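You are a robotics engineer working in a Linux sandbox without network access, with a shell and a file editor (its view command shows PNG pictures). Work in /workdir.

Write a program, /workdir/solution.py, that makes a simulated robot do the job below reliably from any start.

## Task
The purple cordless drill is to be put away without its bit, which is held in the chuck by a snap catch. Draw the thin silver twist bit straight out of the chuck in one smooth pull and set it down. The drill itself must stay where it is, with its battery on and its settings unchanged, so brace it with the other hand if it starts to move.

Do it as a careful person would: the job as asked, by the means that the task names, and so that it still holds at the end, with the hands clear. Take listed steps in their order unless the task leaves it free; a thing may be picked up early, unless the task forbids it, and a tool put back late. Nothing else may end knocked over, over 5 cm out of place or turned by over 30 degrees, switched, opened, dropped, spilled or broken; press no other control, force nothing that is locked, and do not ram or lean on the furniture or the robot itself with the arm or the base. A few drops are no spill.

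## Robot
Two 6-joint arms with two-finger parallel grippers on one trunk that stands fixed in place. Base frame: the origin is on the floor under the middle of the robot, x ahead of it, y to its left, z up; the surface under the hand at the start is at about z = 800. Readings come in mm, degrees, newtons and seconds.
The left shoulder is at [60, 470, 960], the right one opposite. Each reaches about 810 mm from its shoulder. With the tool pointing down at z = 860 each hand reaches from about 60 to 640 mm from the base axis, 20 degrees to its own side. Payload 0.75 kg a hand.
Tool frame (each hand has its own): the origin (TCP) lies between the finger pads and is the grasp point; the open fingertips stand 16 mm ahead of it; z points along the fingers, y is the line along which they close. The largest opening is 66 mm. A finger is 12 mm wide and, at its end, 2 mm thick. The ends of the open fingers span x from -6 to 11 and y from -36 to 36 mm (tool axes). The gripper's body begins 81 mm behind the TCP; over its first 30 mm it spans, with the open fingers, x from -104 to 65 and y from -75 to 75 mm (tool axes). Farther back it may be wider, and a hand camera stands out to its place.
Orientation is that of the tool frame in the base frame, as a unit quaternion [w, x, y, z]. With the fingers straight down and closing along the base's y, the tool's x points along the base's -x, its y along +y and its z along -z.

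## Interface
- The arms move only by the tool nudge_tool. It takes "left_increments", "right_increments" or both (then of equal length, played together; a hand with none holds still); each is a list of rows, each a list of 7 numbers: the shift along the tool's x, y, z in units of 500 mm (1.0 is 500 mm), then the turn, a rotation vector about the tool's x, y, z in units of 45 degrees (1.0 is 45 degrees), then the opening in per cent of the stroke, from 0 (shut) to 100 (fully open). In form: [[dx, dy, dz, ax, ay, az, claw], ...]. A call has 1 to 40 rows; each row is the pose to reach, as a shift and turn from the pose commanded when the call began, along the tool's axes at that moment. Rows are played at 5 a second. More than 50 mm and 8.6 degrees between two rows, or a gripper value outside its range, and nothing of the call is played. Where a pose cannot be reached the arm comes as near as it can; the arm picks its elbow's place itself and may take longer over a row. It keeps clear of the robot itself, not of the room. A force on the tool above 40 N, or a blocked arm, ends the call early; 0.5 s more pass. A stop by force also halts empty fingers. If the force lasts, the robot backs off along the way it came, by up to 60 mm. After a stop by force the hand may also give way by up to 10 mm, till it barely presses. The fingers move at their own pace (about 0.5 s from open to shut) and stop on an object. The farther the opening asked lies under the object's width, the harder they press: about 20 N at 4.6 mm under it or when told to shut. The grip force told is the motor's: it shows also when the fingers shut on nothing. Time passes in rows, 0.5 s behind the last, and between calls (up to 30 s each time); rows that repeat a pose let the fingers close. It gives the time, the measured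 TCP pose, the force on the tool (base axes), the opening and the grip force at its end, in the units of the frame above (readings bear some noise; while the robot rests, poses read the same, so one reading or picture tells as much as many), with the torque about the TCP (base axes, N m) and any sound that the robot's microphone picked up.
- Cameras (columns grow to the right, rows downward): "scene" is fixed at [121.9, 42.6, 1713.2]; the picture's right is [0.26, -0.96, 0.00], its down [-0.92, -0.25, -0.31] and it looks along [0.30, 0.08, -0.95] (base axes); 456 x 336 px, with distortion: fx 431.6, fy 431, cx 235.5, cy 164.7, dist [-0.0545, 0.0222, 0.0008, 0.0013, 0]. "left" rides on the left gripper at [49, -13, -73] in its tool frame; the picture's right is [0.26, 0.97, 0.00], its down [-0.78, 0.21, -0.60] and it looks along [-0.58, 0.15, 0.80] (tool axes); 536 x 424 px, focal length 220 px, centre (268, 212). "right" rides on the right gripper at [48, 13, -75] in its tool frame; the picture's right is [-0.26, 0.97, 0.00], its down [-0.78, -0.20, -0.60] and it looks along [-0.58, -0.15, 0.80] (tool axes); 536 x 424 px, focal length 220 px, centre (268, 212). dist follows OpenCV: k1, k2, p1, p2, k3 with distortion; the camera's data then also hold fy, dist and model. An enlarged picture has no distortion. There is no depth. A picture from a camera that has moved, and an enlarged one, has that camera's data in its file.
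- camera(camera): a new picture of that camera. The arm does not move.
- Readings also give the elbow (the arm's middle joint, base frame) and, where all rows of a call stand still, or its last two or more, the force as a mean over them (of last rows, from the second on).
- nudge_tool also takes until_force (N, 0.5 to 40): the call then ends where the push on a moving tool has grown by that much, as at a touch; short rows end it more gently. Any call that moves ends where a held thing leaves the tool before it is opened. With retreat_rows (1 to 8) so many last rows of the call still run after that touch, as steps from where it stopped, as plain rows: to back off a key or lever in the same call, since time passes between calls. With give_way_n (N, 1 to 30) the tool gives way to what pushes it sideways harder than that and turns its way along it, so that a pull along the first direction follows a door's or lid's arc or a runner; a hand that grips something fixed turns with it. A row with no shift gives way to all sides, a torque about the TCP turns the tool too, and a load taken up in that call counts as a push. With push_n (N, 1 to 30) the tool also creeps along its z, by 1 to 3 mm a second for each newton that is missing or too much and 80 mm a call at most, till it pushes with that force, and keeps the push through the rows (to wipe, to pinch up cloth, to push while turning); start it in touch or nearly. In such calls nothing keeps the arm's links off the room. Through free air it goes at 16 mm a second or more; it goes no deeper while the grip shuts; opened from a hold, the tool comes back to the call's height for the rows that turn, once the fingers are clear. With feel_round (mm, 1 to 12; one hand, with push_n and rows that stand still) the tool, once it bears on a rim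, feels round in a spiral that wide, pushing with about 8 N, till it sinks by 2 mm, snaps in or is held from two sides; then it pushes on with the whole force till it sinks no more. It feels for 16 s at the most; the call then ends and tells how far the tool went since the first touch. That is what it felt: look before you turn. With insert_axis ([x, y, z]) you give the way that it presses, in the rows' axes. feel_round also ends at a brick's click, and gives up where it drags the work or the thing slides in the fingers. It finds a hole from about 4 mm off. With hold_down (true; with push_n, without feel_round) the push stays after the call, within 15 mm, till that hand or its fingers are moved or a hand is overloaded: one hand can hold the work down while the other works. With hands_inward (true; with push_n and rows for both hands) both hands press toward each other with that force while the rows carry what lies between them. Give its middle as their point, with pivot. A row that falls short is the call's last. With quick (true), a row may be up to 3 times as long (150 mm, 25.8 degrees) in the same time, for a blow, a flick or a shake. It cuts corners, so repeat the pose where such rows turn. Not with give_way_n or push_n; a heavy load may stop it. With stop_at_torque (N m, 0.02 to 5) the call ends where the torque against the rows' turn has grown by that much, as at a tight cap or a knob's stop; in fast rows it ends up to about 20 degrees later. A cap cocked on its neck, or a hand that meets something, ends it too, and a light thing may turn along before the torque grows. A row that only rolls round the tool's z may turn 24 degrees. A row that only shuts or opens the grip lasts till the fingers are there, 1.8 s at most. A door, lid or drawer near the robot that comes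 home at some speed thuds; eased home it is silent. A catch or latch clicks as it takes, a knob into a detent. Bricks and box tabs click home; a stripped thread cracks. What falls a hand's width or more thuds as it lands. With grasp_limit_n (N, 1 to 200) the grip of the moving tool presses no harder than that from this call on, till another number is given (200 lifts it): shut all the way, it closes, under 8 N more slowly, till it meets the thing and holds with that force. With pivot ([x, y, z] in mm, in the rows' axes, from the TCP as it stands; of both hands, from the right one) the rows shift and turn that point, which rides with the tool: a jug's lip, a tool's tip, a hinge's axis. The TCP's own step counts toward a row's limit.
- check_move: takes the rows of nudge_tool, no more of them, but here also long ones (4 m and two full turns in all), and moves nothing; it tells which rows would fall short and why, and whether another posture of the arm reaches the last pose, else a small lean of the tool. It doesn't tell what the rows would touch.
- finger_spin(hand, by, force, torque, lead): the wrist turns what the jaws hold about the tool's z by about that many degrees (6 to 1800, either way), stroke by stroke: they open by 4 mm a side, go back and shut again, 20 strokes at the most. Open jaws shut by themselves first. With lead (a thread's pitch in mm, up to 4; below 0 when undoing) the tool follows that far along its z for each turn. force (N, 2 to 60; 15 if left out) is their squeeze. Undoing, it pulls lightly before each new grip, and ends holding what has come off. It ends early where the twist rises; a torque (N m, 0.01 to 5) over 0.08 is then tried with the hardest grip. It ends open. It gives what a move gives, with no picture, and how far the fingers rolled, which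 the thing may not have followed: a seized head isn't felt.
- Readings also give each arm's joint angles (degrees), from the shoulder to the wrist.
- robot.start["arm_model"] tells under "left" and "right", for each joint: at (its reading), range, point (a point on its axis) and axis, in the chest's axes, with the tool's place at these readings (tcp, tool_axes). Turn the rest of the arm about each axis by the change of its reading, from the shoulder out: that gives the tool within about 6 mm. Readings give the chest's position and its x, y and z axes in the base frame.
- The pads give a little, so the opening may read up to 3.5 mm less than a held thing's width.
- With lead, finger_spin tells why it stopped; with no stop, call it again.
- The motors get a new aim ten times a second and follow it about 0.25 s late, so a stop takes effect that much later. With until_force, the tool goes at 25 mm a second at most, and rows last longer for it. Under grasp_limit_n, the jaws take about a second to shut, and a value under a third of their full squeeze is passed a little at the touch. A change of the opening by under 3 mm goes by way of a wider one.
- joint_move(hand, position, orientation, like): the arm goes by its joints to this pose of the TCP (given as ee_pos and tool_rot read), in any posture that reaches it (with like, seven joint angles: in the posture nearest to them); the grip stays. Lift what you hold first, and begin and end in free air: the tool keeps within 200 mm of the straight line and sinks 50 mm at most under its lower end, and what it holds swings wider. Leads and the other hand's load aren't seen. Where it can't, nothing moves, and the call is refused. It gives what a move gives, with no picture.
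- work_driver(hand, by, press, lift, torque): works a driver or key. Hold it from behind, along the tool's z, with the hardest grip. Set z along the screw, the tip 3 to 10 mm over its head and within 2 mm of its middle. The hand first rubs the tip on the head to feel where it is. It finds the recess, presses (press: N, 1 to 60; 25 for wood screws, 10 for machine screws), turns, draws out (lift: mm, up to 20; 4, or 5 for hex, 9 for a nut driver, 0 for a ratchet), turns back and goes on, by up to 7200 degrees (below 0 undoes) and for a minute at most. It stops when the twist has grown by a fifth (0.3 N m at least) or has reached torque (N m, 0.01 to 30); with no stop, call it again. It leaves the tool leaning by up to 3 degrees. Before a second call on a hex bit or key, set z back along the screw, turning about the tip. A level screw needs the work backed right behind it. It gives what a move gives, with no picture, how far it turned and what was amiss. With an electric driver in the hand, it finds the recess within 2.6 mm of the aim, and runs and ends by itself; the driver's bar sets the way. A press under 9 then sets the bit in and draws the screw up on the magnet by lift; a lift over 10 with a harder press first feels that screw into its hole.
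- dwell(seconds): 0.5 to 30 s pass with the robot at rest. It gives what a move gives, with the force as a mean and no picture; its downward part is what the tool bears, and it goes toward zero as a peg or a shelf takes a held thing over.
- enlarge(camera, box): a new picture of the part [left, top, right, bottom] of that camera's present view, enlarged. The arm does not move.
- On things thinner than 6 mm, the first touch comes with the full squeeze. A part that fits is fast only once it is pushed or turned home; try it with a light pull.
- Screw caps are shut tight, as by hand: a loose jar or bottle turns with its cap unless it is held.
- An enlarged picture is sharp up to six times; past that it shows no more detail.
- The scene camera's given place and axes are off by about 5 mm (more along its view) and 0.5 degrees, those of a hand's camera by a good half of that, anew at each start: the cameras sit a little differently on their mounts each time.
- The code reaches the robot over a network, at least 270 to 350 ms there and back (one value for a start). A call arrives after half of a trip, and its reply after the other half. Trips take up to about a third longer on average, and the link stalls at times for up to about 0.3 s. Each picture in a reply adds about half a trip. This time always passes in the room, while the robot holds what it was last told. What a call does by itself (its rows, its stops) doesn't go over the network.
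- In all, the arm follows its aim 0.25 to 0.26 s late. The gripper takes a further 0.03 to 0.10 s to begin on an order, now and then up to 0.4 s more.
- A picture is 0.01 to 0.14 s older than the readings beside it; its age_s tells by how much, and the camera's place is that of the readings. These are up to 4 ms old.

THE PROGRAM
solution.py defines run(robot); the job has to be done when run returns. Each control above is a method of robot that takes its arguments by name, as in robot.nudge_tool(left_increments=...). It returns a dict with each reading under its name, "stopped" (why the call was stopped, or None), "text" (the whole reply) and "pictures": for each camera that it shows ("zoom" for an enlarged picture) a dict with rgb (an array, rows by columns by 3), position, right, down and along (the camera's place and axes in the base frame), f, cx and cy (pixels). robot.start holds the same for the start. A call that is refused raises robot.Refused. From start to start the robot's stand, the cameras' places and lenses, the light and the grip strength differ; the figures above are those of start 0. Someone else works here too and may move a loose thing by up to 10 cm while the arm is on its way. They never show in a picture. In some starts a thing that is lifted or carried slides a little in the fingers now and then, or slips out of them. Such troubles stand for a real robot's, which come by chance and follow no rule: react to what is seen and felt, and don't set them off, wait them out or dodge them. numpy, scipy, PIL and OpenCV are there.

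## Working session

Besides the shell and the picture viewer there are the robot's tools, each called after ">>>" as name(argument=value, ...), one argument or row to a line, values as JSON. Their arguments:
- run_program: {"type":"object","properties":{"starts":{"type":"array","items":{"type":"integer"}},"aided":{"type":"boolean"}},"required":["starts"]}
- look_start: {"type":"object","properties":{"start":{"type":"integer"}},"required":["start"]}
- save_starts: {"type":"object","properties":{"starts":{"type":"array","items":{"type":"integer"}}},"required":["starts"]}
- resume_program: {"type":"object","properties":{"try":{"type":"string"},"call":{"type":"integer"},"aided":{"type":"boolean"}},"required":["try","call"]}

Start 0 reads:
time: 0.0
left_ee_pos: [301.8, 186.2, 1099.6]
left_tool_rot: [-0.004, 0.001, 1.0, 0.005]
left_wrist_force: [0.2, 0.3, -0.1]
left_ft_torque: [-0.03, 0.02, 0.02]
left_gripper_width: 66.0
left_gripper_force: 0.1
left_joint angles: [49.6, 3.6, 0.0, 78.0, 0.0, 99.1, 49.5]
left_elbow: [110.5, 411.3, 1255.8]
right_ee_pos: [279.2, -79.7, 1098.9]
right_tool_rot: [-0.004, 0.0, 1.0, -0.005]
right_wrist_force: [0.1, -0.5, -1.6]
right_ft_torque: [0.04, -0.03, -0.01]
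right_gripper_width: 66.1
right_gripper_force: 0.1
right_joint angles: [60.7, 20.5, 0.0, 54.4, 0.1, 105.9, 60.6]
right_elbow: [138.5, -330.1, 1217.1]
chest position: [-0.1, -0.0, 960.1]
chest axes: [[1.0, -0.0002, 0.0], [0.0002, 1.0, 0.0], [0.0, 0.0, 1.0]]
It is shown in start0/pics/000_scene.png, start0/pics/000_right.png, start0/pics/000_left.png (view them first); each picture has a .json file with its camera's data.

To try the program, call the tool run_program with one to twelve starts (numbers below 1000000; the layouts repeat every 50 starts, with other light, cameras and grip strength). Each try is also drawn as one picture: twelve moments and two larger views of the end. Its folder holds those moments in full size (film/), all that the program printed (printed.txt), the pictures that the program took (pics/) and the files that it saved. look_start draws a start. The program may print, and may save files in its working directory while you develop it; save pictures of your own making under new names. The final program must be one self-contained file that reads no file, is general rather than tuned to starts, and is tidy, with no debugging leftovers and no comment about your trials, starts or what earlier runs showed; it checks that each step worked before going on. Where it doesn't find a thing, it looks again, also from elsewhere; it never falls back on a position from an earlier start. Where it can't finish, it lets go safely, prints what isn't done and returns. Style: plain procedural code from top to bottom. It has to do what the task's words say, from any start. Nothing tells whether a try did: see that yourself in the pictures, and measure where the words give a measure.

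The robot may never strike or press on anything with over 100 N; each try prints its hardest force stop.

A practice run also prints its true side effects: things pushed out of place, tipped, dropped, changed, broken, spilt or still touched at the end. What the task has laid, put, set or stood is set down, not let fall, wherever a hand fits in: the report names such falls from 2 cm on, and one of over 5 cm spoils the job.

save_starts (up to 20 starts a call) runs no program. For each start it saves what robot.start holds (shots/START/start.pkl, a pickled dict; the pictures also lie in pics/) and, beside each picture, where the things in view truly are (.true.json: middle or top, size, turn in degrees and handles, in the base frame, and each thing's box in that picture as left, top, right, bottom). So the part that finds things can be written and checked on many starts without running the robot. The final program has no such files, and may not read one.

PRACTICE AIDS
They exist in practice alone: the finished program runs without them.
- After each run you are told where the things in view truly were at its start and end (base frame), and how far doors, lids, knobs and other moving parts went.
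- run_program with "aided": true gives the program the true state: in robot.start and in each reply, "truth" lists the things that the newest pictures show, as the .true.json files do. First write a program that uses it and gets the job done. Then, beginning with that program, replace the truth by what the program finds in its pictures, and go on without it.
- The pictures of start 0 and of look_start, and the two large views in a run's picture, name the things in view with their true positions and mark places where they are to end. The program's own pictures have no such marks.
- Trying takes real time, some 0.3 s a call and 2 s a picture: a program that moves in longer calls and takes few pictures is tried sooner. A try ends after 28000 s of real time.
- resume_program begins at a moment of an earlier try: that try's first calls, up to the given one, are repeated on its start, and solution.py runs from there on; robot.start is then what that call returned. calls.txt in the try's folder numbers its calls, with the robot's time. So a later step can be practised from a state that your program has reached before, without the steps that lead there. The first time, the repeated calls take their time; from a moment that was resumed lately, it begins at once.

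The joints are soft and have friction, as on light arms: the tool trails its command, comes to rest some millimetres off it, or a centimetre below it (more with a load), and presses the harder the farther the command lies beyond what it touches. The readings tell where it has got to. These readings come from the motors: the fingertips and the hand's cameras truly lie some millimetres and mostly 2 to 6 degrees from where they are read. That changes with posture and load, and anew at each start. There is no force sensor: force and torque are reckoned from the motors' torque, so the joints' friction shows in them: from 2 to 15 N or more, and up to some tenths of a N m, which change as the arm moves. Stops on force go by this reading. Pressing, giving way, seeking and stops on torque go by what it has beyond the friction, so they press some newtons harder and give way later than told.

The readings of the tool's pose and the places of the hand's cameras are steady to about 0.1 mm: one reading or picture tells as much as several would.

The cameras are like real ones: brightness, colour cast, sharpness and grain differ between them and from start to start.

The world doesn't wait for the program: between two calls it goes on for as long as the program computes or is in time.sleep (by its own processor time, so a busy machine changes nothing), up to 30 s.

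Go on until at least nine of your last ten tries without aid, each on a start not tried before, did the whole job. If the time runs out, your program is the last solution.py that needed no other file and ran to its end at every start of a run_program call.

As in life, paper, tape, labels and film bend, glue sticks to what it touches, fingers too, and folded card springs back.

```bash
cd /workdir; ls -laR . | head -60; for f in start0/pics/*.json; do echo $f; cat $f; echo; done; nproc; free -g; python3 -c "import cv2, numpy, scipy; print(cv2.__version__, numpy.__version__, scipy.__version__)"
```

```text
.:
total 16
drwxr-xr-x  4 agent agent 4096 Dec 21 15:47 .
drwxr-xr-x 22 root  root  4096 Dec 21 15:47 ..
drwxr-xr-x  2 agent agent 4096 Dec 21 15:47 pics
drwxr-xr-x  3 agent agent 4096 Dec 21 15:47 start0

./pics:
total 8
drwxr-xr-x 2 agent agent 4096 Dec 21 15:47 .
drwxr-xr-x 4 agent agent 4096 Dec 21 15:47 ..

./start0:
total 12
drwxr-xr-x 3 agent agent 4096 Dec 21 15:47 .
drwxr-xr-x 4 agent agent 4096 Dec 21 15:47 ..
drwxr-xr-x 2 agent agent 4096 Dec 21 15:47 pics

./start0/pics:
total 920
drwxr-xr-x 2 agent agent   4096 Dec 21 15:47 .
drwxr-xr-x 3 agent agent   4096 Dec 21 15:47 ..
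-rw-r--r-- 1 agent agent    192 Jan  1  1970 000_left.json
-rw-r--r-- 1 agent agent 372066 Jan  1  1970 000_left.png
-rw-r--r-- 1 agent agent    198 Jan  1  1970 000_right.json
-rw-r--r-- 1 agent agent 295201 Jan  1  1970 000_right.png
-rw-r--r-- 1 agent agent    272 Jan  1  1970 000_scene.json
-rw-r--r-- 1 agent agent 246746 Jan  1  1970 000_scene.png
start0/pics/000_left.json
{"position": [251.6, 173.5, 1172.8], "right": [-0.254, 0.9671, 0.0106], "down": [0.78, 0.1983, 0.5936], "along": [0.572, 0.1591, -0.8047], "f": 220.3, "cx": 268.0, "cy": 212.0, "age_s": 0.069}
start0/pics/000_right.json
{"position": [230.7, -65.8, 1173.0], "right": [0.2565, 0.9664, -0.0132], "down": [0.7794, -0.1988, 0.5941], "along": [0.5715, -0.1627, -0.8043], "f": 220.3, "cx": 268.0, "cy": 212.0, "age_s": 0.084}
start0/pics/000_scene.json
{"position": [121.9, 42.6, 1713.2], "right": [0.264, -0.9645, 0.0], "down": [-0.9176, -0.2511, -0.3082], "along": [0.2973, 0.0814, -0.9513], "f": 431.6, "cx": 235.5, "cy": 164.7, "fy": 431.0, "dist": [-0.0545, 0.0222, 0.0008, 0.0013, 0], "model": "radial", "age_s": 0.085}
2
               total        used        free      shared  buff/cache   available
Mem:               3           0           3           0           0           3
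Swap:              0           0           0
4.12.0 2.3.5 1.16.1
```

View /workdir/start0/pics/000_scene.png

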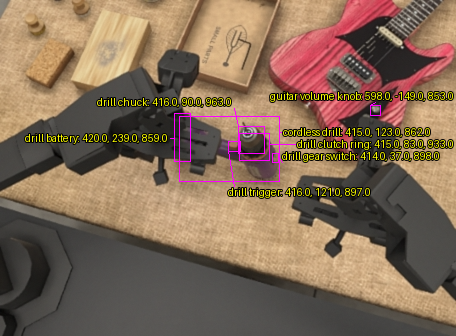

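View /workdir/start0/pics/000_right.png

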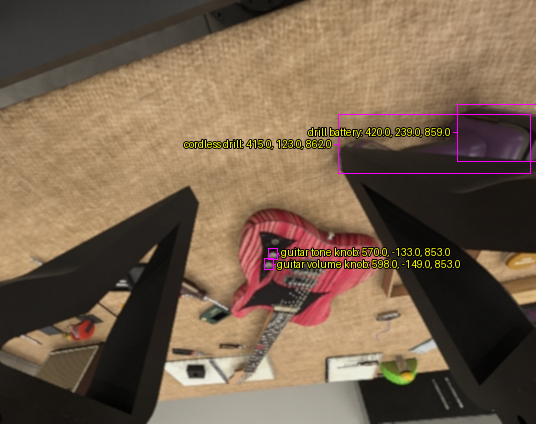

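View /workdir/start0/pics/000_left.png

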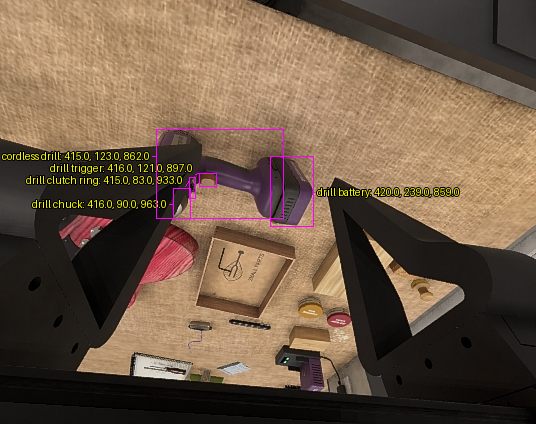

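>>> save_starts(
  starts=[0,1,2,3,4,5,6,7,8,9,10,11,12,13,14,15,16,17,18,19],
)

```text
shots/0: start.pkl, pics/000_scene.true.json, pics/000_right.true.json, pics/000_left.true.json
shots/1: start.pkl, pics/000_scene.true.json, pics/000_right.true.json, pics/000_left.true.json
shots/2: start.pkl, pics/000_scene.true.json, pics/000_right.true.json, pics/000_left.true.json
shots/3: start.pkl, pics/000_scene.true.json, pics/000_right.true.json, pics/000_left.true.json
shots/4: start.pkl, pics/000_scene.true.json, pics/000_right.true.json, pics/000_left.true.json
shots/5: start.pkl, pics/000_scene.true.json, pics/000_right.true.json, pics/000_left.true.json
shots/6: start.pkl, pics/000_scene.true.json, pics/000_right.true.json, pics/000_left.true.json
shots/7: start.pkl, pics/000_scene.true.json, pics/000_right.true.json, pics/000_left.true.json
shots/8: start.pkl, pics/000_scene.true.json, pics/000_right.true.json, pics/000_left.true.json
shots/9: start.pkl, pics/000_scene.true.json, pics/000_right.true.json, pics/000_left.true.json
shots/10: start.pkl, pics/000_scene.true.json, pics/000_right.true.json, pics/000_left.true.json
shots/11: start.pkl, pics/000_scene.true.json, pics/000_right.true.json, pics/000_left.true.json
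shots/12: start.pkl, pics/000_scene.true.json, pics/000_right.true.json, pics/000_left.true.json
shots/13: start.pkl, pics/000_scene.true.json, pics/000_right.true.json, pics/000_left.true.json
shots/14: start.pkl, pics/000_scene.true.json, pics/000_right.true.json, pics/000_left.true.json
shots/15: start.pkl, pics/000_scene.true.json, pics/000_right.true.json, pics/000_left.true.json
shots/16: start.pkl, pics/000_scene.true.json, pics/000_right.true.json, pics/000_left.true.json
shots/17: start.pkl, pics/000_scene.true.json, pics/000_right.true.json, pics/000_left.true.json
shots/18: start.pkl, pics/000_scene.true.json, pics/000_right.true.json, pics/000_left.true.json
shots/19: start.pkl, pics/000_scene.true.json, pics/000_right.true.json, pics/000_left.true.json
```

>>> look_start(
  start=1,
)

```text
time: 0.0
left_ee_pos: [266.8, 115.2, 1099.7]
left_tool_rot: [-0.003, 0.0, 1.0, 0.006]
left_wrist_force: [-0.6, 0.1, 0.2]
left_ft_torque: [-0.01, 0.03, 0.0]
left_gripper_width: 66.2
left_gripper_force: 0.0
left_joint angles: [59.8, 11.6, 0.0, 67.4, 0.0, 101.8, 59.8]
left_elbow: [120.1, 365.5, 1243.2]
right_ee_pos: [273.3, -96.7, 1099.0]
right_tool_rot: [-0.003, -0.001, 1.0, -0.005]
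right_wrist_force: [0.8, 0.3, -0.1]
right_ft_torque: [0.0, 0.03, 0.0]
right_gripper_width: 65.9
right_gripper_force: 0.1
right_joint angles: [60.3, 16.0, 0.0, 61.1, 0.0, 103.6, 60.1]
right_elbow: [130.6, -348.3, 1230.1]
chest position: [-0.0, -0.1, 960.0]
chest axes: [[1.0, -0.0002, 0.0], [0.0002, 1.0, 0.0], [0.0, 0.0, 1.0]]
pictures: runs/002_start1/pics/000_scene.png, runs/002_start1/pics/000_right.png, runs/002_start1/pics/000_left.png
```

```bash
cd /workdir; cat shots/0/pics/000_scene.true.json; echo; python3 -c "
import pickle
s=pickle.load(open('shots/0/start.pkl','rb'))
for k,v in s.items():
    if k=='pictures':
        for c,p in v.items(): print(c,{a:(b.shape if a=='rgb' else b) for a,b in p.items()})
    else: print(k,':',v)
"
mkdir -p tmp; python3 -c "
import cv2,numpy as np
for part in range(2):
    ims=[cv2.imread(f'shots/{i}/pics/000_scene.png') for i in range(part*10,part*10+10)]
    ims+= [np.zeros_like(ims[0])]*2
    cv2.imwrite(f'tmp/m{part}.png',np.vstack([np.hstack(ims[r*4:r*4+4]) for r in range(3)]))
"
```

```text
{"time_s": 0.0, "things": [{"name": "drill chuck", "centre": [416.0, 90.0, 963.0], "moves": "turns", "axis": [0.01, 0.25, 0.97], "pivot": [416.0, 98.0, 992.0], "now": -0.0, "shut_open": [0.0, 360.0], "box": [238, 126, 264, 153]}, {"name": "drill clutch ring", "centre": [415.0, 83.0, 933.0], "handles": [[415.0, 83.0, 935.0]], "moves": "turns", "axis": [0.01, 0.25, 0.97], "pivot": [415.0, 82.0, 930.0], "now": 300.0, "shut_open": [0.0, 300.0], "box": [239, 133, 269, 160]}, {"name": "drill trigger", "centre": [416.0, 121.0, 897.0], "handles": [[416.0, 123.0, 905.0]], "moves": "slides", "axis": [-0.01, -0.25, -0.97], "now": -0.0, "shut_open": [0.0, 8.0], "box": [228, 141, 240, 151]}, {"name": "drill gear switch", "centre": [414.0, 37.0, 898.0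], "handles": [[414.0, 34.0, 899.0]], "moves": "slides", "axis": [-0.01, -0.25, -0.97], "now": 0.0, "shut_open": [0.0, 10.0], "box": [272, 153, 278, 162]}, {"name": "cordless drill", "centre": [415.0, 123.0, 862.0], "size": [180.0, 75.0, 149.0], "yaw": -92.0, "tilt": 14, "foot_top_z": [768.0, 957.0], "box": [179, 116, 279, 181]}, {"name": "drill battery", "centre": [420.0, 239.0, 859.0], "size": [46.0, 75.0, 112.0], "yaw": -92.0, "tilt": 14, "foot_top_z": [799.0, 919.0], "box": [174, 113, 190, 161]}, {"name": "guitar tone knob", "centre": [570.0, -133.0, 853.0], "handles": [[570.0, -133.0, 855.0]], "moves": "turns", "axis": [0.0, 0.0, -1.0], "pivot": [570.0, -133.0, 845.0], "now": 150.0, "shut_open": [0.0, 300.0]}, {"name": "guitar volume knob", "centre": [598.0, -149.0, 853.0], "handles": [[598.0, -149.0, 855.0]], "moves": "turns", "axis": [0.0, 0.0, -1.0], "pivot": [598.0, -149.0, 845.0], "now": 0.0, "shut_open": [0.0, 300.0], "box": [370, 105, 380, 115]}]}
stopped : None
text : time: 0.0
left_ee_pos: [301.8, 186.2, 1099.6]
left_tool_rot: [-0.004, 0.001, 1.0, 0.005]
left_wrist_force: [0.2, 0.3, -0.1]
left_ft_torque: [-0.03, 0.02, 0.02]
left_gripper_width: 66.0
left_gripper_force: 0.1
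left_joint angles: [49.6, 3.6, 0.0, 78.0, 0.0, 99.1, 49.5]
left_elbow: [110.5, 411.3, 1255.8]
right_ee_pos: [279.2, -79.7, 1098.9]
right_tool_rot: [-0.004, 0.0, 1.0, -0.005]
right_wrist_force: [0.1, -0.5, -1.6]
right_ft_torque: [0.04, -0.03, -0.01]
right_gripper_width: 66.1
right_gripper_force: 0.1
right_joint angles: [60.7, 20.5, 0.0, 54.4, 0.1, 105.9, 60.6]
right_elbow: [138.5, -330.1, 1217.1]
chest position: [-0.1, -0.0, 960.1]
chest axes: [[1.0, -0.0002, 0.0], [0.0002, 1.0, 0.0], [0.0, 0.0, 1.0]]
time : 0.0
left_ee_pos : [301.8, 186.2, 1099.6]
left_tool_rot : [-0.004, 0.001, 1.0, 0.005]
left_wrist_force : [0.2, 0.3, -0.1]
left_ft_torque : [-0.03, 0.02, 0.02]
left_gripper_width : 66.0
left_gripper_force : 0.1
left_joint angles : [49.6, 3.6, 0.0, 78.0, 0.0, 99.1, 49.5]
left_elbow : [110.5, 411.3, 1255.8]
right_ee_pos : [279.2, -79.7, 1098.9]
right_tool_rot : [-0.004, 0.0, 1.0, -0.005]
right_wrist_force : [0.1, -0.5, -1.6]
right_ft_torque : [0.04, -0.03, -0.01]
right_gripper_width : 66.1
right_gripper_force : 0.1
right_joint angles : [60.7, 20.5, 0.0, 54.4, 0.1, 105.9, 60.6]
right_elbow : [138.5, -330.1, 1217.1]
chest position : [-0.1, -0.0, 960.1]
chest axes : [[1.0, -0.0002, 0.0], [0.0002, 1.0, 0.0], [0.0, 0.0, 1.0]]
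scene {'position': array([ 121.9,   42.6, 1713.2]), 'right': array([ 0.264 , -0.9645,  0.    ]), 'down': array([-0.9176, -0.2511, -0.3082]), 'along': array([ 0.2973,  0.0814, -0.9513]), 'f': 431.6, 'cx': 235.5, 'cy': 164.7, 'fy': 431.0, 'dist': array([-0.0545,  0.0222,  0.0008,  0.0013,  0.    ]), 'model': 'radial', 'age_s': 0.085, 'rgb': (336, 456, 3)}
right {'position': array([ 230.7,  -65.8, 1173. ]), 'right': array([ 0.2565,  0.9664, -0.0132]), 'down': array([ 0.7794, -0.1988,  0.5941]), 'along': array([ 0.5715, -0.1627, -0.8043]), 'f': 220.3, 'cx': 268.0, 'cy': 212.0, 'age_s': 0.084, 'rgb': (424, 536, 3)}
left {'position': array([ 251.6,  173.5, 1172.8]), 'right': array([-0.254 ,  0.9671,  0.0106]), 'down': array([0.78  , 0.1983, 0.5936]), 'along': array([ 0.572 ,  0.1591, -0.8047]), 'f': 220.3, 'cx': 268.0, 'cy': 212.0, 'age_s': 0.069, 'rgb': (424, 536, 3)}
arm_model : {'left': {'at': [49.6, 3.59, 0.01, 78.03, -0.03, 99.11, 49.5], 'range': [[-175.0, 175.0], [-104.0, 70.0], [0.0, 0.0], [2.0, 178.0], [-175.0, 175.0], [-105.0, 126.0], [-175.0, 175.0]], 'point': [[60.0, 470.0, -48.0], [60.0, 470.0, 0.0], [60.0, 470.0, 0.0], [110.7, 410.4, 295.7], [238.9, 259.7, 324.8], [303.1, 184.4, 339.4], [302.2, 185.4, 234.6]], 'axis': [[0.0, 0.0, -1.0], [0.7616, 0.6481, 0.0], [0.0, 0.0, 0.0], [0.7616, 0.6481, 0.0], [-0.6412, 0.7534, -0.1456], [0.7615, 0.6481, 0.0005], [0.0079, -0.01, 0.9999]], 'slides': [False, False, False, False, False, False, False], 'tcp': [301.5, 186.4, 139.6], 'tool_axes': [[-1.0, 0.0009, 0.0071], [0.001, 0.9999, 0.01], [-0.0071, 0.01, -0.9999]]}, 'right': {'at': [60.67, 20.46, 0.0, 54.4, 0.08, 105.92, 60.6], 'range': [[-175.0, 175.0], [-104.0, 70.0], [0.0, 0.0], [2.0, 178.0], [-175.0, 175.0], [-105.0, 126.0], [-175.0, 175.0]], 'point': [[60.0, -470.0, -48.1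], [60.0, -470.0, 0.0], [60.0, -470.0, 0.0], [138.7, -329.9, 260.2], [233.3, -161.6, 312.5], [280.6, -77.5, 338.6], [279.8, -78.6, 233.9]], 'axis': [[0.0, 0.0, 1.0], [-0.8718, 0.4899, 0.0], [0.0, 0.0, 0.0], [-0.8718, 0.4899, 0.0], [0.4729, 0.8415, 0.2612], [-0.872, 0.4896, 0.0014], [-0.0078, -0.0112, -0.9999]], 'slides': [False, False, False, False, False, False, False], 'tcp': [279.1, -79.7, 138.9], 'tool_axes': [[-1.0, -0.0007, 0.0071], [-0.0007, 0.9999, -0.0111], [-0.007, -0.0112, -0.9999]]}}
```

View /workdir/tmp/m0.png

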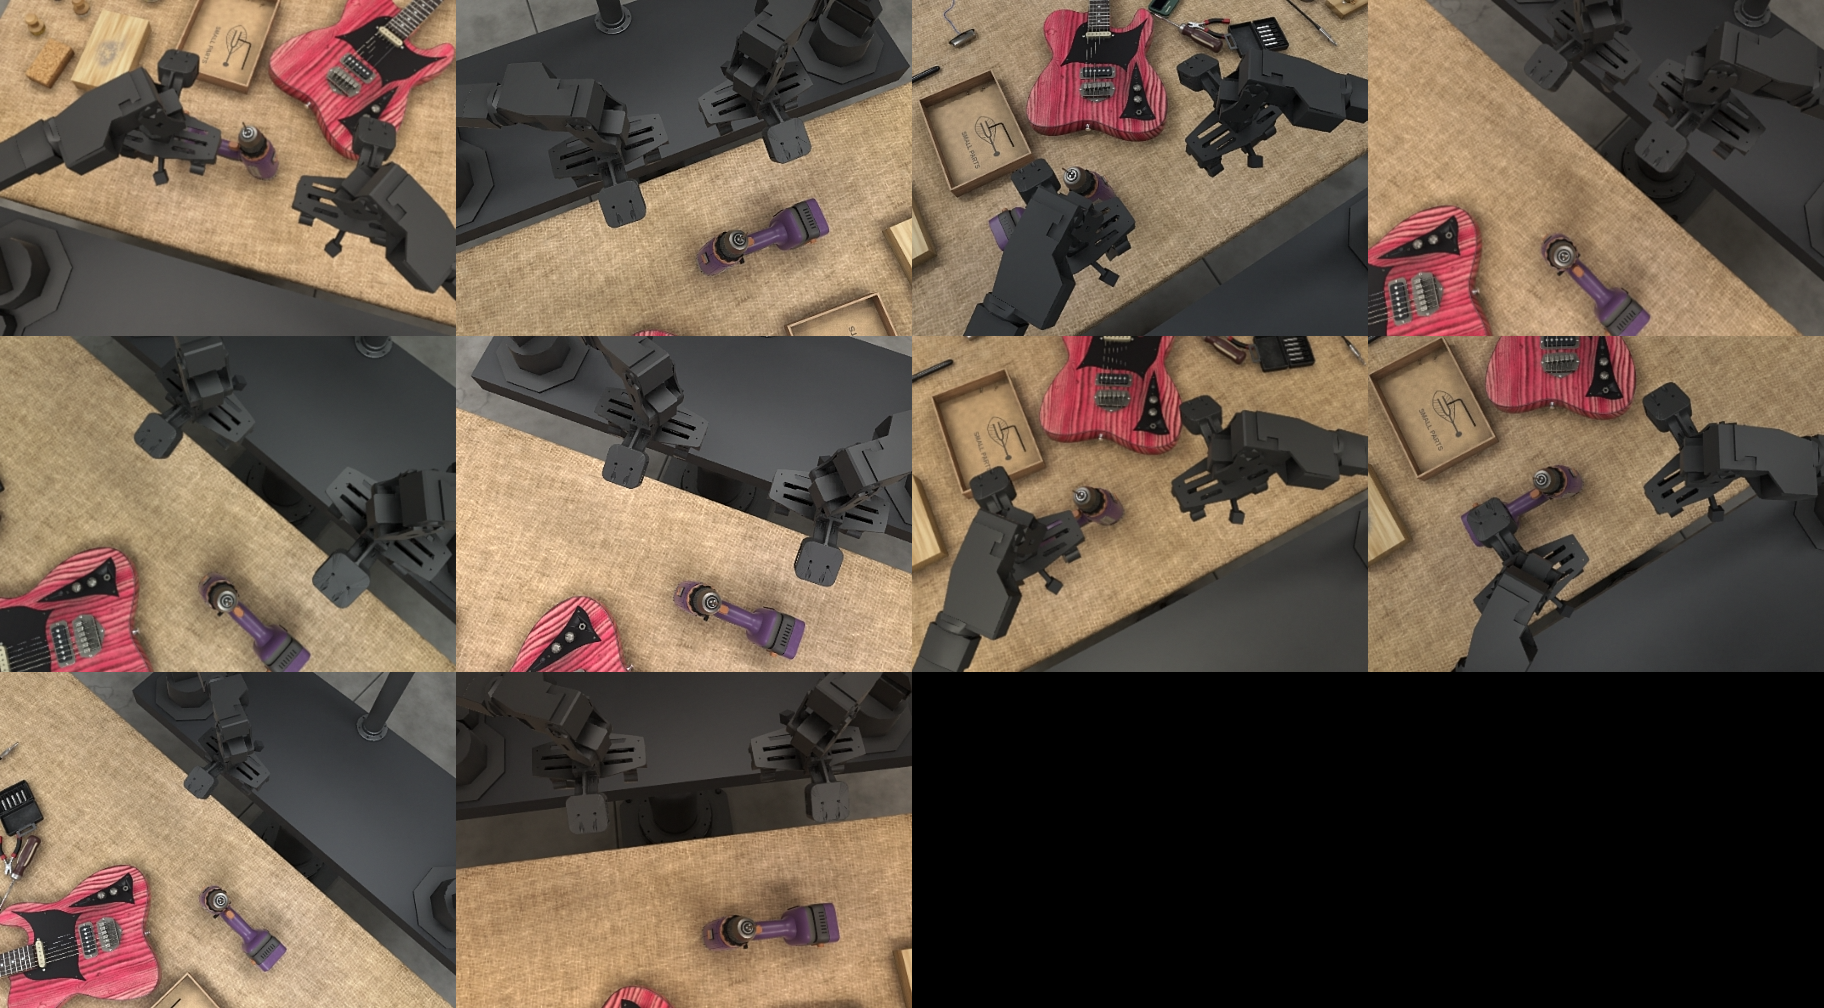

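View /workdir/tmp/m1.png

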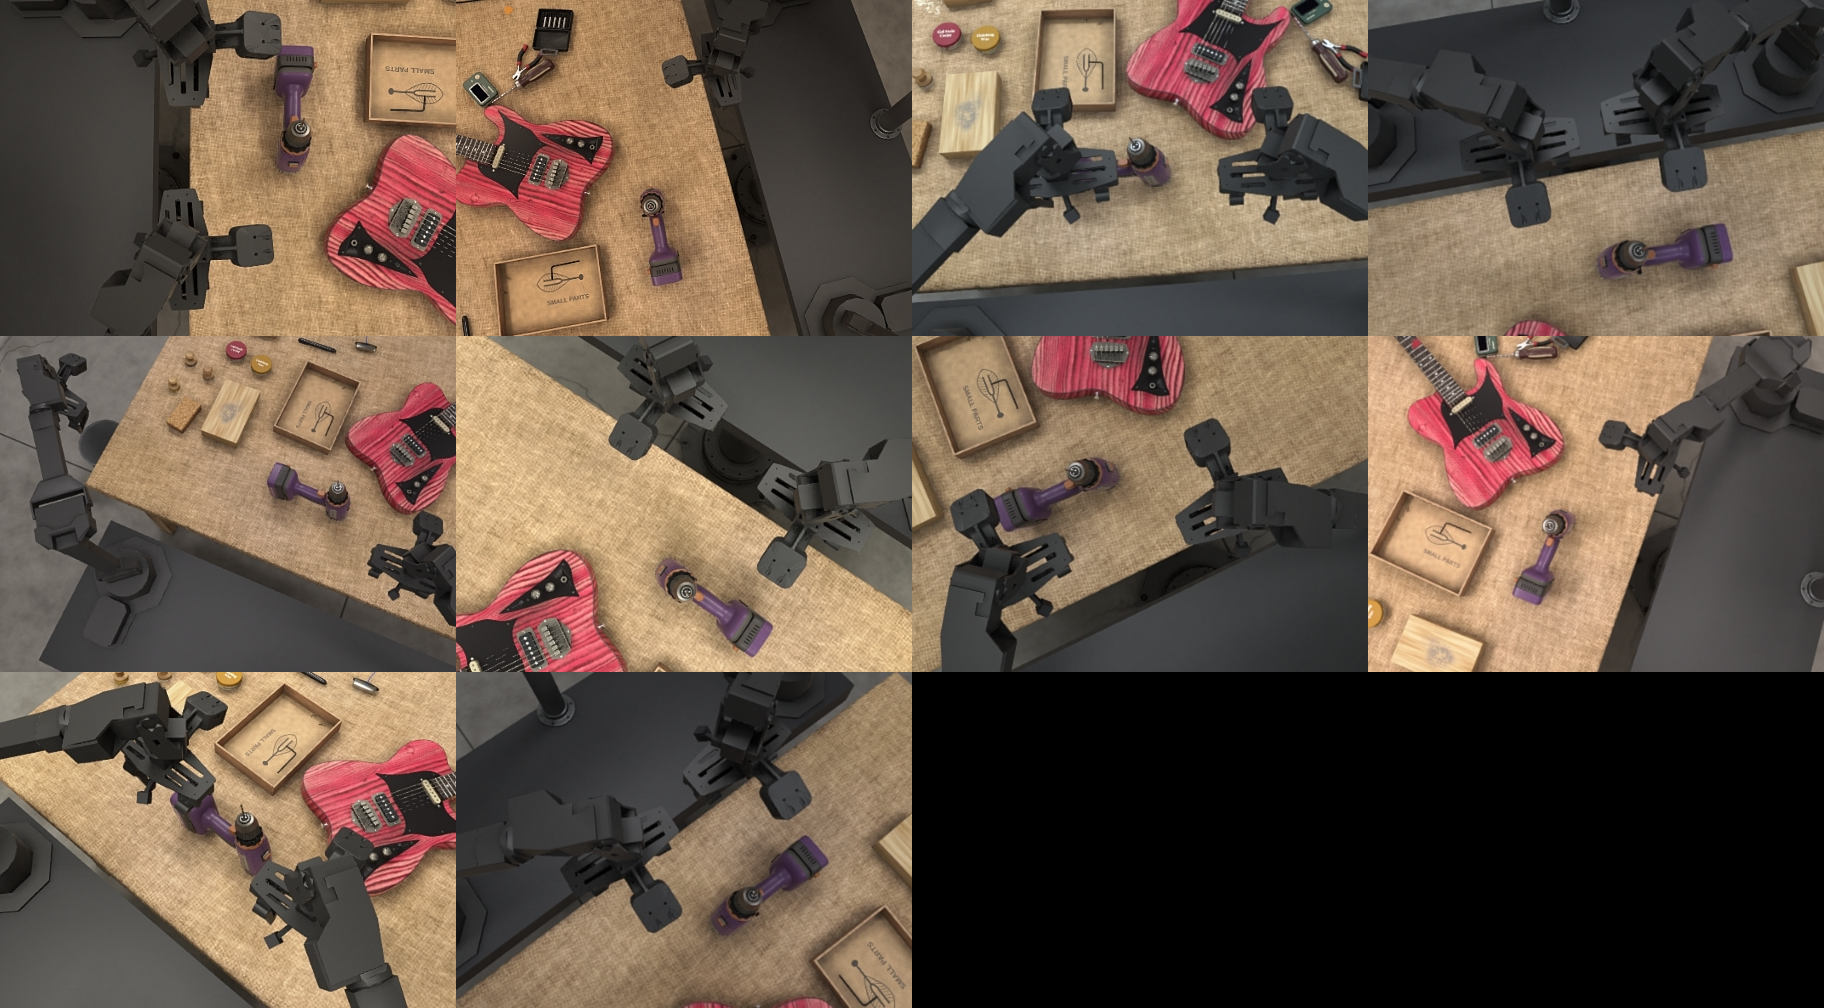

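```bash
cd /workdir; python3 -c "
import pickle,json,numpy as np
for i in range(20):
    s=pickle.load(open(f'shots/{i}/start.pkl','rb'))
    T={}
    for c in ['scene','left','right']:
        for t in json.load(open(f'shots/{i}/pics/000_{c}.true.json'))['things']: T.setdefault(t['name'],t)
    d=T['cordless drill'];c=T.get('drill chuck',{})
    print(i,d['centre'],d['size'],d['yaw'],d.get('tilt'),d.get('foot_top_z'),c.get('pivot'),c.get('axis'),T['drill clutch ring']['now'],T.get('drill gear switch',{}).get('now'),'| L',s['left_ee_pos'],'R',s['right_ee_pos'],s['chest position'],s['arm_model']['left']['point'][1],s['pictures']['scene']['position'],s['pictures']['scene']['f'])
    print('    ',[k for k in T if k not in ('cordless drill','drill chuck','drill clutch ring','drill trigger','drill gear switch','drill battery')], s['left_tool_rot'], s['right_tool_rot'])
"
```

```text
0 [415.0, 123.0, 862.0] [180.0, 75.0, 149.0] -92.0 14 [768.0, 957.0] [416.0, 98.0, 992.0] [0.01, 0.25, 0.97] 300.0 0.0 | L [301.8, 186.2, 1099.6] R [279.2, -79.7, 1098.9] [-0.1, -0.0, 960.1] [60.0, 470.0, 0.0] [ 121.9   42.6 1713.2] 431.6
     ['guitar tone knob', 'guitar volume knob'] [-0.004, 0.001, 1.0, 0.005] [-0.004, 0.0, 1.0, -0.005]
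1 [415.0, 73.0, 862.0] [180.0, 75.0, 149.0] -92.0 14 [768.0, 957.0] [416.0, 48.0, 992.0] [0.01, 0.25, 0.97] 300.0 0.0 | L [266.8, 115.2, 1099.7] R [273.3, -96.7, 1099.0] [-0.0, -0.1, 960.0] [60.0, 470.0, 0.0] [ 496.1  -60.7 1702. ] 431.6
     ['twist bit', 'drill direction switch', 'battery latch', 'guitar tone knob', 'guitar volume knob'] [-0.003, 0.0, 1.0, 0.006] [-0.003, -0.001, 1.0, -0.005]
2 [465.0, 73.0, 862.0] [180.0, 75.0, 149.0] -92.0 14 [768.0, 957.0] [466.0, 48.0, 992.0] [0.01, 0.25, 0.97] 300.0 0.0 | L [274.6, 93.8, 1099.7] R [313.5, -165.1, 1100.0] [0.1, 0.0, 960.1] [60.0, 470.0, 0.0] [ 123.8   94.8 1696.5] 431.6
     ['twist bit', 'guitar tone knob', 'guitar volume knob', 'pickup selector switch'] [-0.002, 0.0, 1.0, 0.004] [-0.004, -0.001, 1.0, -0.004]
3 [515.0, 123.0, 862.0] [180.0, 75.0, 149.0] -92.0 14 [768.0, 957.0] [516.0, 98.0, 992.0] [0.01, 0.25, 0.97] 300.0 0.0 | L [262.1, 125.1, 1139.0] R [282.2, -66.1, 1098.7] [0.2, 0.1, 960.1] [60.0, 470.0, 0.0] [ 521.1  186.7 1712.8] 431.6
     ['twist bit', 'drill direction switch', 'battery latch'] [-0.002, 0.0, 1.0, 0.004] [-0.004, -0.001, 1.0, -0.005]
4 [465.0, 173.0, 862.0] [180.0, 75.0, 149.0] -92.0 14 [768.0, 957.0] [466.0, 148.0, 992.0] [0.01, 0.25, 0.97] 300.0 0.0 | L [274.3, 224.4, 1159.3] R [284.9, -55.8, 1098.6] [-0.2, 0.0, 959.8] [60.0, 470.0, 0.0] [ 460.6  160.9 1726.5] 431.6
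     ['twist bit', 'drill direction switch', 'battery latch', 'guitar tone knob', 'guitar volume knob'] [-0.003, 0.001, 1.0, 0.004] [-0.004, 0.0, 1.0, -0.006]
5 [465.0, 123.0, 862.0] [180.0, 75.0, 149.0] -92.0 14 [768.0, 957.0] [466.0, 98.0, 992.0] [0.01, 0.25, 0.97] 300.0 0.0 | L [299.7, 189.1, 1099.9] R [278.5, -80.7, 1098.7] [-0.2, 0.0, 960.1] [60.0, 470.0, 0.0] [ 493.5   65.4 1720.6] 431.6
     ['drill direction switch', 'battery latch', 'guitar tone knob', 'guitar volume knob'] [-0.003, 0.001, 1.0, 0.004] [-0.004, -0.001, 1.0, -0.005]
6 [415.0, 123.0, 862.0] [180.0, 75.0, 149.0] -92.0 14 [768.0, 957.0] [416.0, 98.0, 992.0] [0.01, 0.25, 0.97] 300.0 0.0 | L [298.8, 190.6, 1100.6] R [277.5, -85.2, 1099.6] [0.0, -0.0, 959.9] [60.0, 470.0, 0.0] [ 152.2  104.1 1719.5] 431.6
     ['twist bit', 'guitar tone knob', 'guitar volume knob'] [-0.003, 0.001, 1.0, 0.004] [-0.002, 0.0, 1.0, -0.005]
7 [415.0, 73.0, 862.0] [180.0, 75.0, 149.0] -92.0 14 [768.0, 957.0] [416.0, 48.0, 992.0] [0.01, 0.25, 0.97] 300.0 0.0 | L [263.6, 122.2, 1099.8] R [258.0, -132.6, 1129.7] [0.1, 0.1, 960.0] [60.0, 470.0, 0.0] [ 240.5   29.2 1738.8] 431.6
     ['twist bit', 'guitar tone knob', 'guitar volume knob'] [-0.003, 0.0, 1.0, 0.005] [-0.002, 0.0, 1.0, -0.004]
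8 [465.0, 73.0, 862.0] [180.0, 75.0, 149.0] -92.0 14 [768.0, 957.0] [466.0, 48.0, 992.0] [0.01, 0.25, 0.97] 300.0 0.0 | L [330.0, 716.7, 1087.7] R [274.2, -96.0, 1099.3] [0.0, -0.0, 960.0] [60.0, 470.0, 0.0] [ 547.6  177.9 1927.4] 431.6
     ['sanding block', 'guitar tone knob', 'yellow felt pad'] [-0.012, -0.001, 1.0, -0.011] [-0.003, -0.001, 1.0, -0.005]
9 [515.0, 123.0, 862.0] [180.0, 75.0, 149.0] -92.0 14 [768.0, 957.0] [516.0, 98.0, 992.0] [0.01, 0.25, 0.97] 300.0 0.0 | L [302.0, 185.4, 1100.1] R [272.4, -98.9, 1100.0] [0.1, -0.0, 960.1] [60.0, 470.0, 0.0] [ 560.8    2.1 1719.2] 431.6
     ['twist bit', 'battery latch'] [-0.003, 0.0, 1.0, 0.003] [-0.002, 0.001, 1.0, -0.004]
10 [465.0, 173.0, 862.0] [180.0, 75.0, 149.0] -92.0 14 [768.0, 957.0] [466.0, 148.0, 992.0] [0.01, 0.25, 0.97] 300.0 0.0 | L [286.5, 209.6, 1149.1] R [286.6, -45.2, 1098.6] [-0.0, 0.1, 960.1] [60.0, 470.0, 0.0] [ 353.6   31.7 1739. ] 431.6
     ['twist bit', 'battery latch', 'guitar tone knob', 'guitar volume knob'] [-0.003, 0.0, 1.0, 0.004] [-0.004, -0.001, 1.0, -0.006]
11 [465.0, 123.0, 862.0] [180.0, 75.0, 149.0] -92.0 14 [768.0, 957.0] [466.0, 98.0, 992.0] [0.01, 0.25, 0.97] 300.0 None | L [301.8, 743.9, 1086.9] R [272.0, -99.4, 1126.8] [0.1, 0.1, 960.0] [60.0, 470.0, 0.0] [ 405.7  258.4 1969.7] 431.6
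     ['sanding block', 'guitar tone knob'] [-0.011, -0.001, 1.0, -0.013] [-0.003, -0.001, 1.0, -0.003]
12 [415.0, 123.0, 862.0] [180.0, 75.0, 149.0] -92.0 14 [768.0, 957.0] [416.0, 98.0, 992.0] [0.01, 0.25, 0.97] 300.0 0.0 | L [298.0, 192.1, 1099.8] R [277.9, -83.7, 1099.0] [-0.1, 0.0, 960.2] [60.0, 470.0, 0.0] [ 120.1   98.  1711.9] 431.6
     ['guitar tone knob', 'guitar volume knob'] [-0.003, 0.0, 1.0, 0.005] [-0.003, -0.001, 1.0, -0.006]
13 [415.0, 73.0, 862.0] [180.0, 75.0, 149.0] -92.0 14 [768.0, 957.0] [416.0, 48.0, 992.0] [0.01, 0.25, 0.97] 300.0 0.0 | L [276.8, 87.4, 1128.5] R [273.6, -96.6, 1099.0] [-0.0, 0.0, 960.1] [60.0, 470.0, 0.0] [ 490.1  -26.4 1710.7] 431.6
     ['twist bit', 'drill direction switch', 'battery latch', 'guitar tone knob', 'guitar volume knob'] [-0.003, 0.001, 1.0, 0.005] [-0.004, 0.0, 1.0, -0.005]
14 [465.0, 73.0, 862.0] [180.0, 75.0, 149.0] -92.0 14 [768.0, 957.0] [466.0, 48.0, 992.0] [0.01, 0.25, 0.97] 300.0 0.0 | L [329.8, 716.5, 1086.5] R [271.3, -102.6, 1099.6] [0.0, 0.0, 960.0] [60.0, 470.0, 0.0] [  77.   160.7 1911.4] 385.1
     ['sanding block', 'guitar tone knob', 'yellow felt pad'] [-0.014, 0.0, 1.0, -0.013] [-0.003, -0.001, 1.0, -0.005]
15 [515.0, 123.0, 862.0] [180.0, 75.0, 149.0] -92.0 14 [768.0, 957.0] [516.0, 98.0, 992.0] [0.01, 0.25, 0.97] 300.0 0.0 | L [312.5, 167.3, 1100.4] R [280.9, -72.4, 1099.1] [0.0, 0.1, 960.0] [60.0, 470.0, 0.0] [ 456.9   67.3 1736.7] 431.6
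     ['twist bit', 'battery latch'] [-0.003, 0.001, 1.0, 0.003] [-0.003, -0.001, 1.0, -0.005]
16 [465.0, 173.0, 862.0] [180.0, 75.0, 149.0] -92.0 14 [768.0, 957.0] [466.0, 148.0, 992.0] [0.01, 0.25, 0.97] 300.0 0.0 | L [332.0, 255.5, 1100.2] R [288.5, -34.6, 1098.7] [-0.2, -0.0, 960.0] [60.0, 470.0, 0.0] [ 304.2   91.6 1734.8] 431.6
     ['twist bit', 'battery latch', 'guitar tone knob', 'guitar volume knob'] [-0.004, 0.0, 1.0, 0.003] [-0.003, -0.001, 1.0, -0.006]
17 [465.0, 123.0, 862.0] [180.0, 75.0, 149.0] -92.0 14 [768.0, 957.0] [466.0, 98.0, 992.0] [0.01, 0.25, 0.97] 300.0 None | L [302.5, 743.8, 1086.0] R [281.5, -69.0, 1099.0] [0.0, 0.0, 960.1] [60.0, 470.0, 0.0] [ 286.4  205.3 1953.3] 431.6
     ['twist bit', 'sanding block', 'guitar tone knob', 'guitar volume knob'] [-0.012, 0.0, 1.0, -0.015] [-0.003, -0.001, 1.0, -0.006]
18 [415.0, 123.0, 862.0] [180.0, 75.0, 149.0] -92.0 14 [768.0, 957.0] [416.0, 98.0, 992.0] [0.01, 0.25, 0.97] 300.0 0.0 | L [313.6, 165.6, 1124.1] R [273.9, -96.5, 1099.0] [-0.0, -0.1, 960.0] [60.0, 470.0, 0.0] [ 114.9 -118.1 1698.1] 431.6
     ['twist bit', 'drill direction switch', 'guitar tone knob', 'guitar volume knob'] [-0.004, 0.001, 1.0, 0.004] [-0.003, -0.001, 1.0, -0.006]
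19 [415.0, 73.0, 862.0] [180.0, 75.0, 149.0] -92.0 14 [768.0, 957.0] [416.0, 48.0, 992.0] [0.01, 0.25, 0.97] 300.0 0.0 | L [271.9, 102.4, 1120.4] R [275.1, -91.0, 1099.8] [0.1, -0.0, 959.9] [60.0, 470.0, 0.0] [ 438.  -110.7 1712. ] 431.6
     ['twist bit', 'battery latch', 'guitar tone knob', 'guitar volume knob'] [-0.002, 0.0, 1.0, 0.004] [-0.003, 0.0, 1.0, -0.004]
```

```bash
cd /workdir; python3 -c "
import pickle,json,numpy as np
for i in [1]:
    T={}
    for c in ['scene','left','right']:
        for t in json.load(open(f'shots/{i}/pics/000_{c}.true.json'))['things']: T.setdefault(t['name'],t)
    for t in T.values(): print(t)
for i in range(20):
    T={}
    for c in ['scene','left','right']:
        for t in json.load(open(f'shots/{i}/pics/000_{c}.true.json'))['things']: T.setdefault(t['name'],t)
    print(i,T.get('twist bit'), T.get('guitar tone knob',{}).get('centre'))
"
python3 -c "
import cv2,numpy as np
ims=[cv2.imread(f'shots/{i}/pics/000_left.png') for i in [1,2,3,8,9,13,16,19,14]]
cv2.imwrite(f'tmp/m0.png',np.vstack([np.hstack(ims[r*3:r*3+3]) for r in range(3)]))
"
```

```text
{'name': 'drill chuck', 'centre': [415.0, 40.0, 963.0], 'moves': 'turns', 'axis': [0.01, 0.25, 0.97], 'pivot': [416.0, 48.0, 992.0], 'now': -0.0, 'shut_open': [0.0, 360.0], 'box': [264, 229, 293, 258]}
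{'name': 'twist bit', 'centre': [416.0, 50.0, 1001.0], 'size': [4.0, 4.0, 54.0], 'yaw': -92.0, 'tilt': 14, 'foot_top_z': [974.0, 1027.0], 'box': [283, 232, 293, 240]}
{'name': 'drill clutch ring', 'centre': [415.0, 33.0, 933.0], 'handles': [[415.0, 33.0, 935.0]], 'moves': 'turns', 'axis': [0.01, 0.25, 0.97], 'pivot': [415.0, 32.0, 930.0], 'now': 300.0, 'shut_open': [0.0, 300.0], 'box': [257, 231, 288, 264]}
{'name': 'drill trigger', 'centre': [416.0, 71.0, 897.0], 'handles': [[416.0, 73.0, 905.0]], 'moves': 'slides', 'axis': [-0.01, -0.25, -0.97], 'now': -0.0, 'shut_open': [0.0, 8.0], 'box': [292, 237, 299, 247]}
{'name': 'drill gear switch', 'centre': [414.0, -13.0, 898.0], 'handles': [[414.0, -16.0, 899.0]], 'moves': 'slides', 'axis': [-0.01, -0.25, -0.97], 'now': 0.0, 'shut_open': [0.0, 10.0], 'box': [245, 253, 252, 263]}
{'name': 'drill direction switch', 'centre': [420.0, 50.0, 887.0], 'handles': [[392.0, 51.0, 887.0]], 'moves': 'slides', 'axis': [-1.0, 0.03, 0.0], 'now': -4.0, 'shut_open': [-4.0, 4.0], 'box': [283, 257, 288, 264]}
{'name': 'cordless drill', 'centre': [415.0, 73.0, 862.0], 'size': [180.0, 75.0, 149.0], 'yaw': -92.0, 'tilt': 14, 'foot_top_z': [768.0, 957.0], 'box': [240, 207, 350, 276]}
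{'name': 'battery latch', 'centre': [458.0, 184.0, 889.0], 'handles': [[463.0, 186.0, 897.0]], 'moves': 'turns', 'axis': [-0.03, -0.97, 0.25], 'pivot': [457.0, 180.0, 874.0], 'now': -0.0, 'shut_open': [0.0, 10.0], 'box': [349, 239, 360, 244]}
{'name': 'drill battery', 'centre': [420.0, 189.0, 859.0], 'size': [46.0, 75.0, 112.0], 'yaw': -92.0, 'tilt': 14, 'foot_top_z': [799.0, 919.0], 'box': [334, 198, 373, 250]}
{'name': 'guitar tone knob', 'centre': [570.0, -183.0, 853.0], 'handles': [[570.0, -183.0, 855.0]], 'moves': 'turns', 'axis': [0.0, 0.0, -1.0], 'pivot': [570.0, -183.0, 845.0], 'now': 150.0, 'shut_open': [0.0, 300.0]}
{'name': 'guitar volume knob', 'centre': [598.0, -199.0, 853.0], 'handles': [[598.0, -199.0, 855.0]], 'moves': 'turns', 'axis': [0.0, 0.0, -1.0], 'pivot': [598.0, -199.0, 845.0], 'now': 0.0, 'shut_open': [0.0, 300.0]}
0 None [570.0, -133.0, 853.0]
1 {'name': 'twist bit', 'centre': [416.0, 50.0, 1001.0], 'size': [4.0, 4.0, 54.0], 'yaw': -92.0, 'tilt': 14, 'foot_top_z': [974.0, 1027.0], 'box': [283, 232, 293, 240]} [570.0, -183.0, 853.0]
2 {'name': 'twist bit', 'centre': [466.0, 50.0, 1001.0], 'size': [4.0, 4.0, 54.0], 'yaw': -92.0, 'tilt': 14, 'foot_top_z': [974.0, 1027.0]} [620.0, -183.0, 853.0]
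3 {'name': 'twist bit', 'centre': [516.0, 100.0, 1001.0], 'size': [4.0, 4.0, 54.0], 'yaw': -92.0, 'tilt': 14, 'foot_top_z': [974.0, 1027.0]} None
4 {'name': 'twist bit', 'centre': [466.0, 150.0, 1001.0], 'size': [4.0, 4.0, 54.0], 'yaw': -92.0, 'tilt': 14, 'foot_top_z': [974.0, 1027.0]} [620.0, -83.0, 853.0]
5 None [620.0, -133.0, 853.0]
6 {'name': 'twist bit', 'centre': [416.0, 100.0, 1001.0], 'size': [4.0, 4.0, 54.0], 'yaw': -92.0, 'tilt': 14, 'foot_top_z': [974.0, 1027.0]} [570.0, -133.0, 853.0]
7 {'name': 'twist bit', 'centre': [416.0, 50.0, 1001.0], 'size': [4.0, 4.0, 54.0], 'yaw': -92.0, 'tilt': 14, 'foot_top_z': [974.0, 1027.0]} [570.0, -183.0, 853.0]
8 None [620.0, -183.0, 853.0]
9 {'name': 'twist bit', 'centre': [516.0, 100.0, 1001.0], 'size': [4.0, 4.0, 54.0], 'yaw': -92.0, 'tilt': 14, 'foot_top_z': [974.0, 1027.0]} None
10 {'name': 'twist bit', 'centre': [466.0, 150.0, 1001.0], 'size': [4.0, 4.0, 54.0], 'yaw': -92.0, 'tilt': 14, 'foot_top_z': [974.0, 1027.0]} [620.0, -83.0, 853.0]
11 None [620.0, -133.0, 853.0]
12 None [570.0, -133.0, 853.0]
13 {'name': 'twist bit', 'centre': [416.0, 50.0, 1001.0], 'size': [4.0, 4.0, 54.0], 'yaw': -92.0, 'tilt': 14, 'foot_top_z': [974.0, 1027.0]} [570.0, -183.0, 853.0]
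14 None [620.0, -183.0, 853.0]
15 {'name': 'twist bit', 'centre': [516.0, 100.0, 1001.0], 'size': [4.0, 4.0, 54.0], 'yaw': -92.0, 'tilt': 14, 'foot_top_z': [974.0, 1027.0]} None
16 {'name': 'twist bit', 'centre': [466.0, 150.0, 1001.0], 'size': [4.0, 4.0, 54.0], 'yaw': -92.0, 'tilt': 14, 'foot_top_z': [974.0, 1027.0]} [620.0, -83.0, 853.0]
17 {'name': 'twist bit', 'centre': [466.0, 100.0, 1001.0], 'size': [4.0, 4.0, 54.0], 'yaw': -92.0, 'tilt': 14, 'foot_top_z': [974.0, 1027.0]} [620.0, -133.0, 853.0]
18 {'name': 'twist bit', 'centre': [416.0, 100.0, 1001.0], 'size': [4.0, 4.0, 54.0], 'yaw': -92.0, 'tilt': 14, 'foot_top_z': [974.0, 1027.0], 'box': [240, 132, 245, 145]} [570.0, -133.0, 853.0]
19 {'name': 'twist bit', 'centre': [416.0, 50.0, 1001.0], 'size': [4.0, 4.0, 54.0], 'yaw': -92.0, 'tilt': 14, 'foot_top_z': [974.0, 1027.0], 'box': [297, 215, 306, 223]} [570.0, -183.0, 853.0]
```

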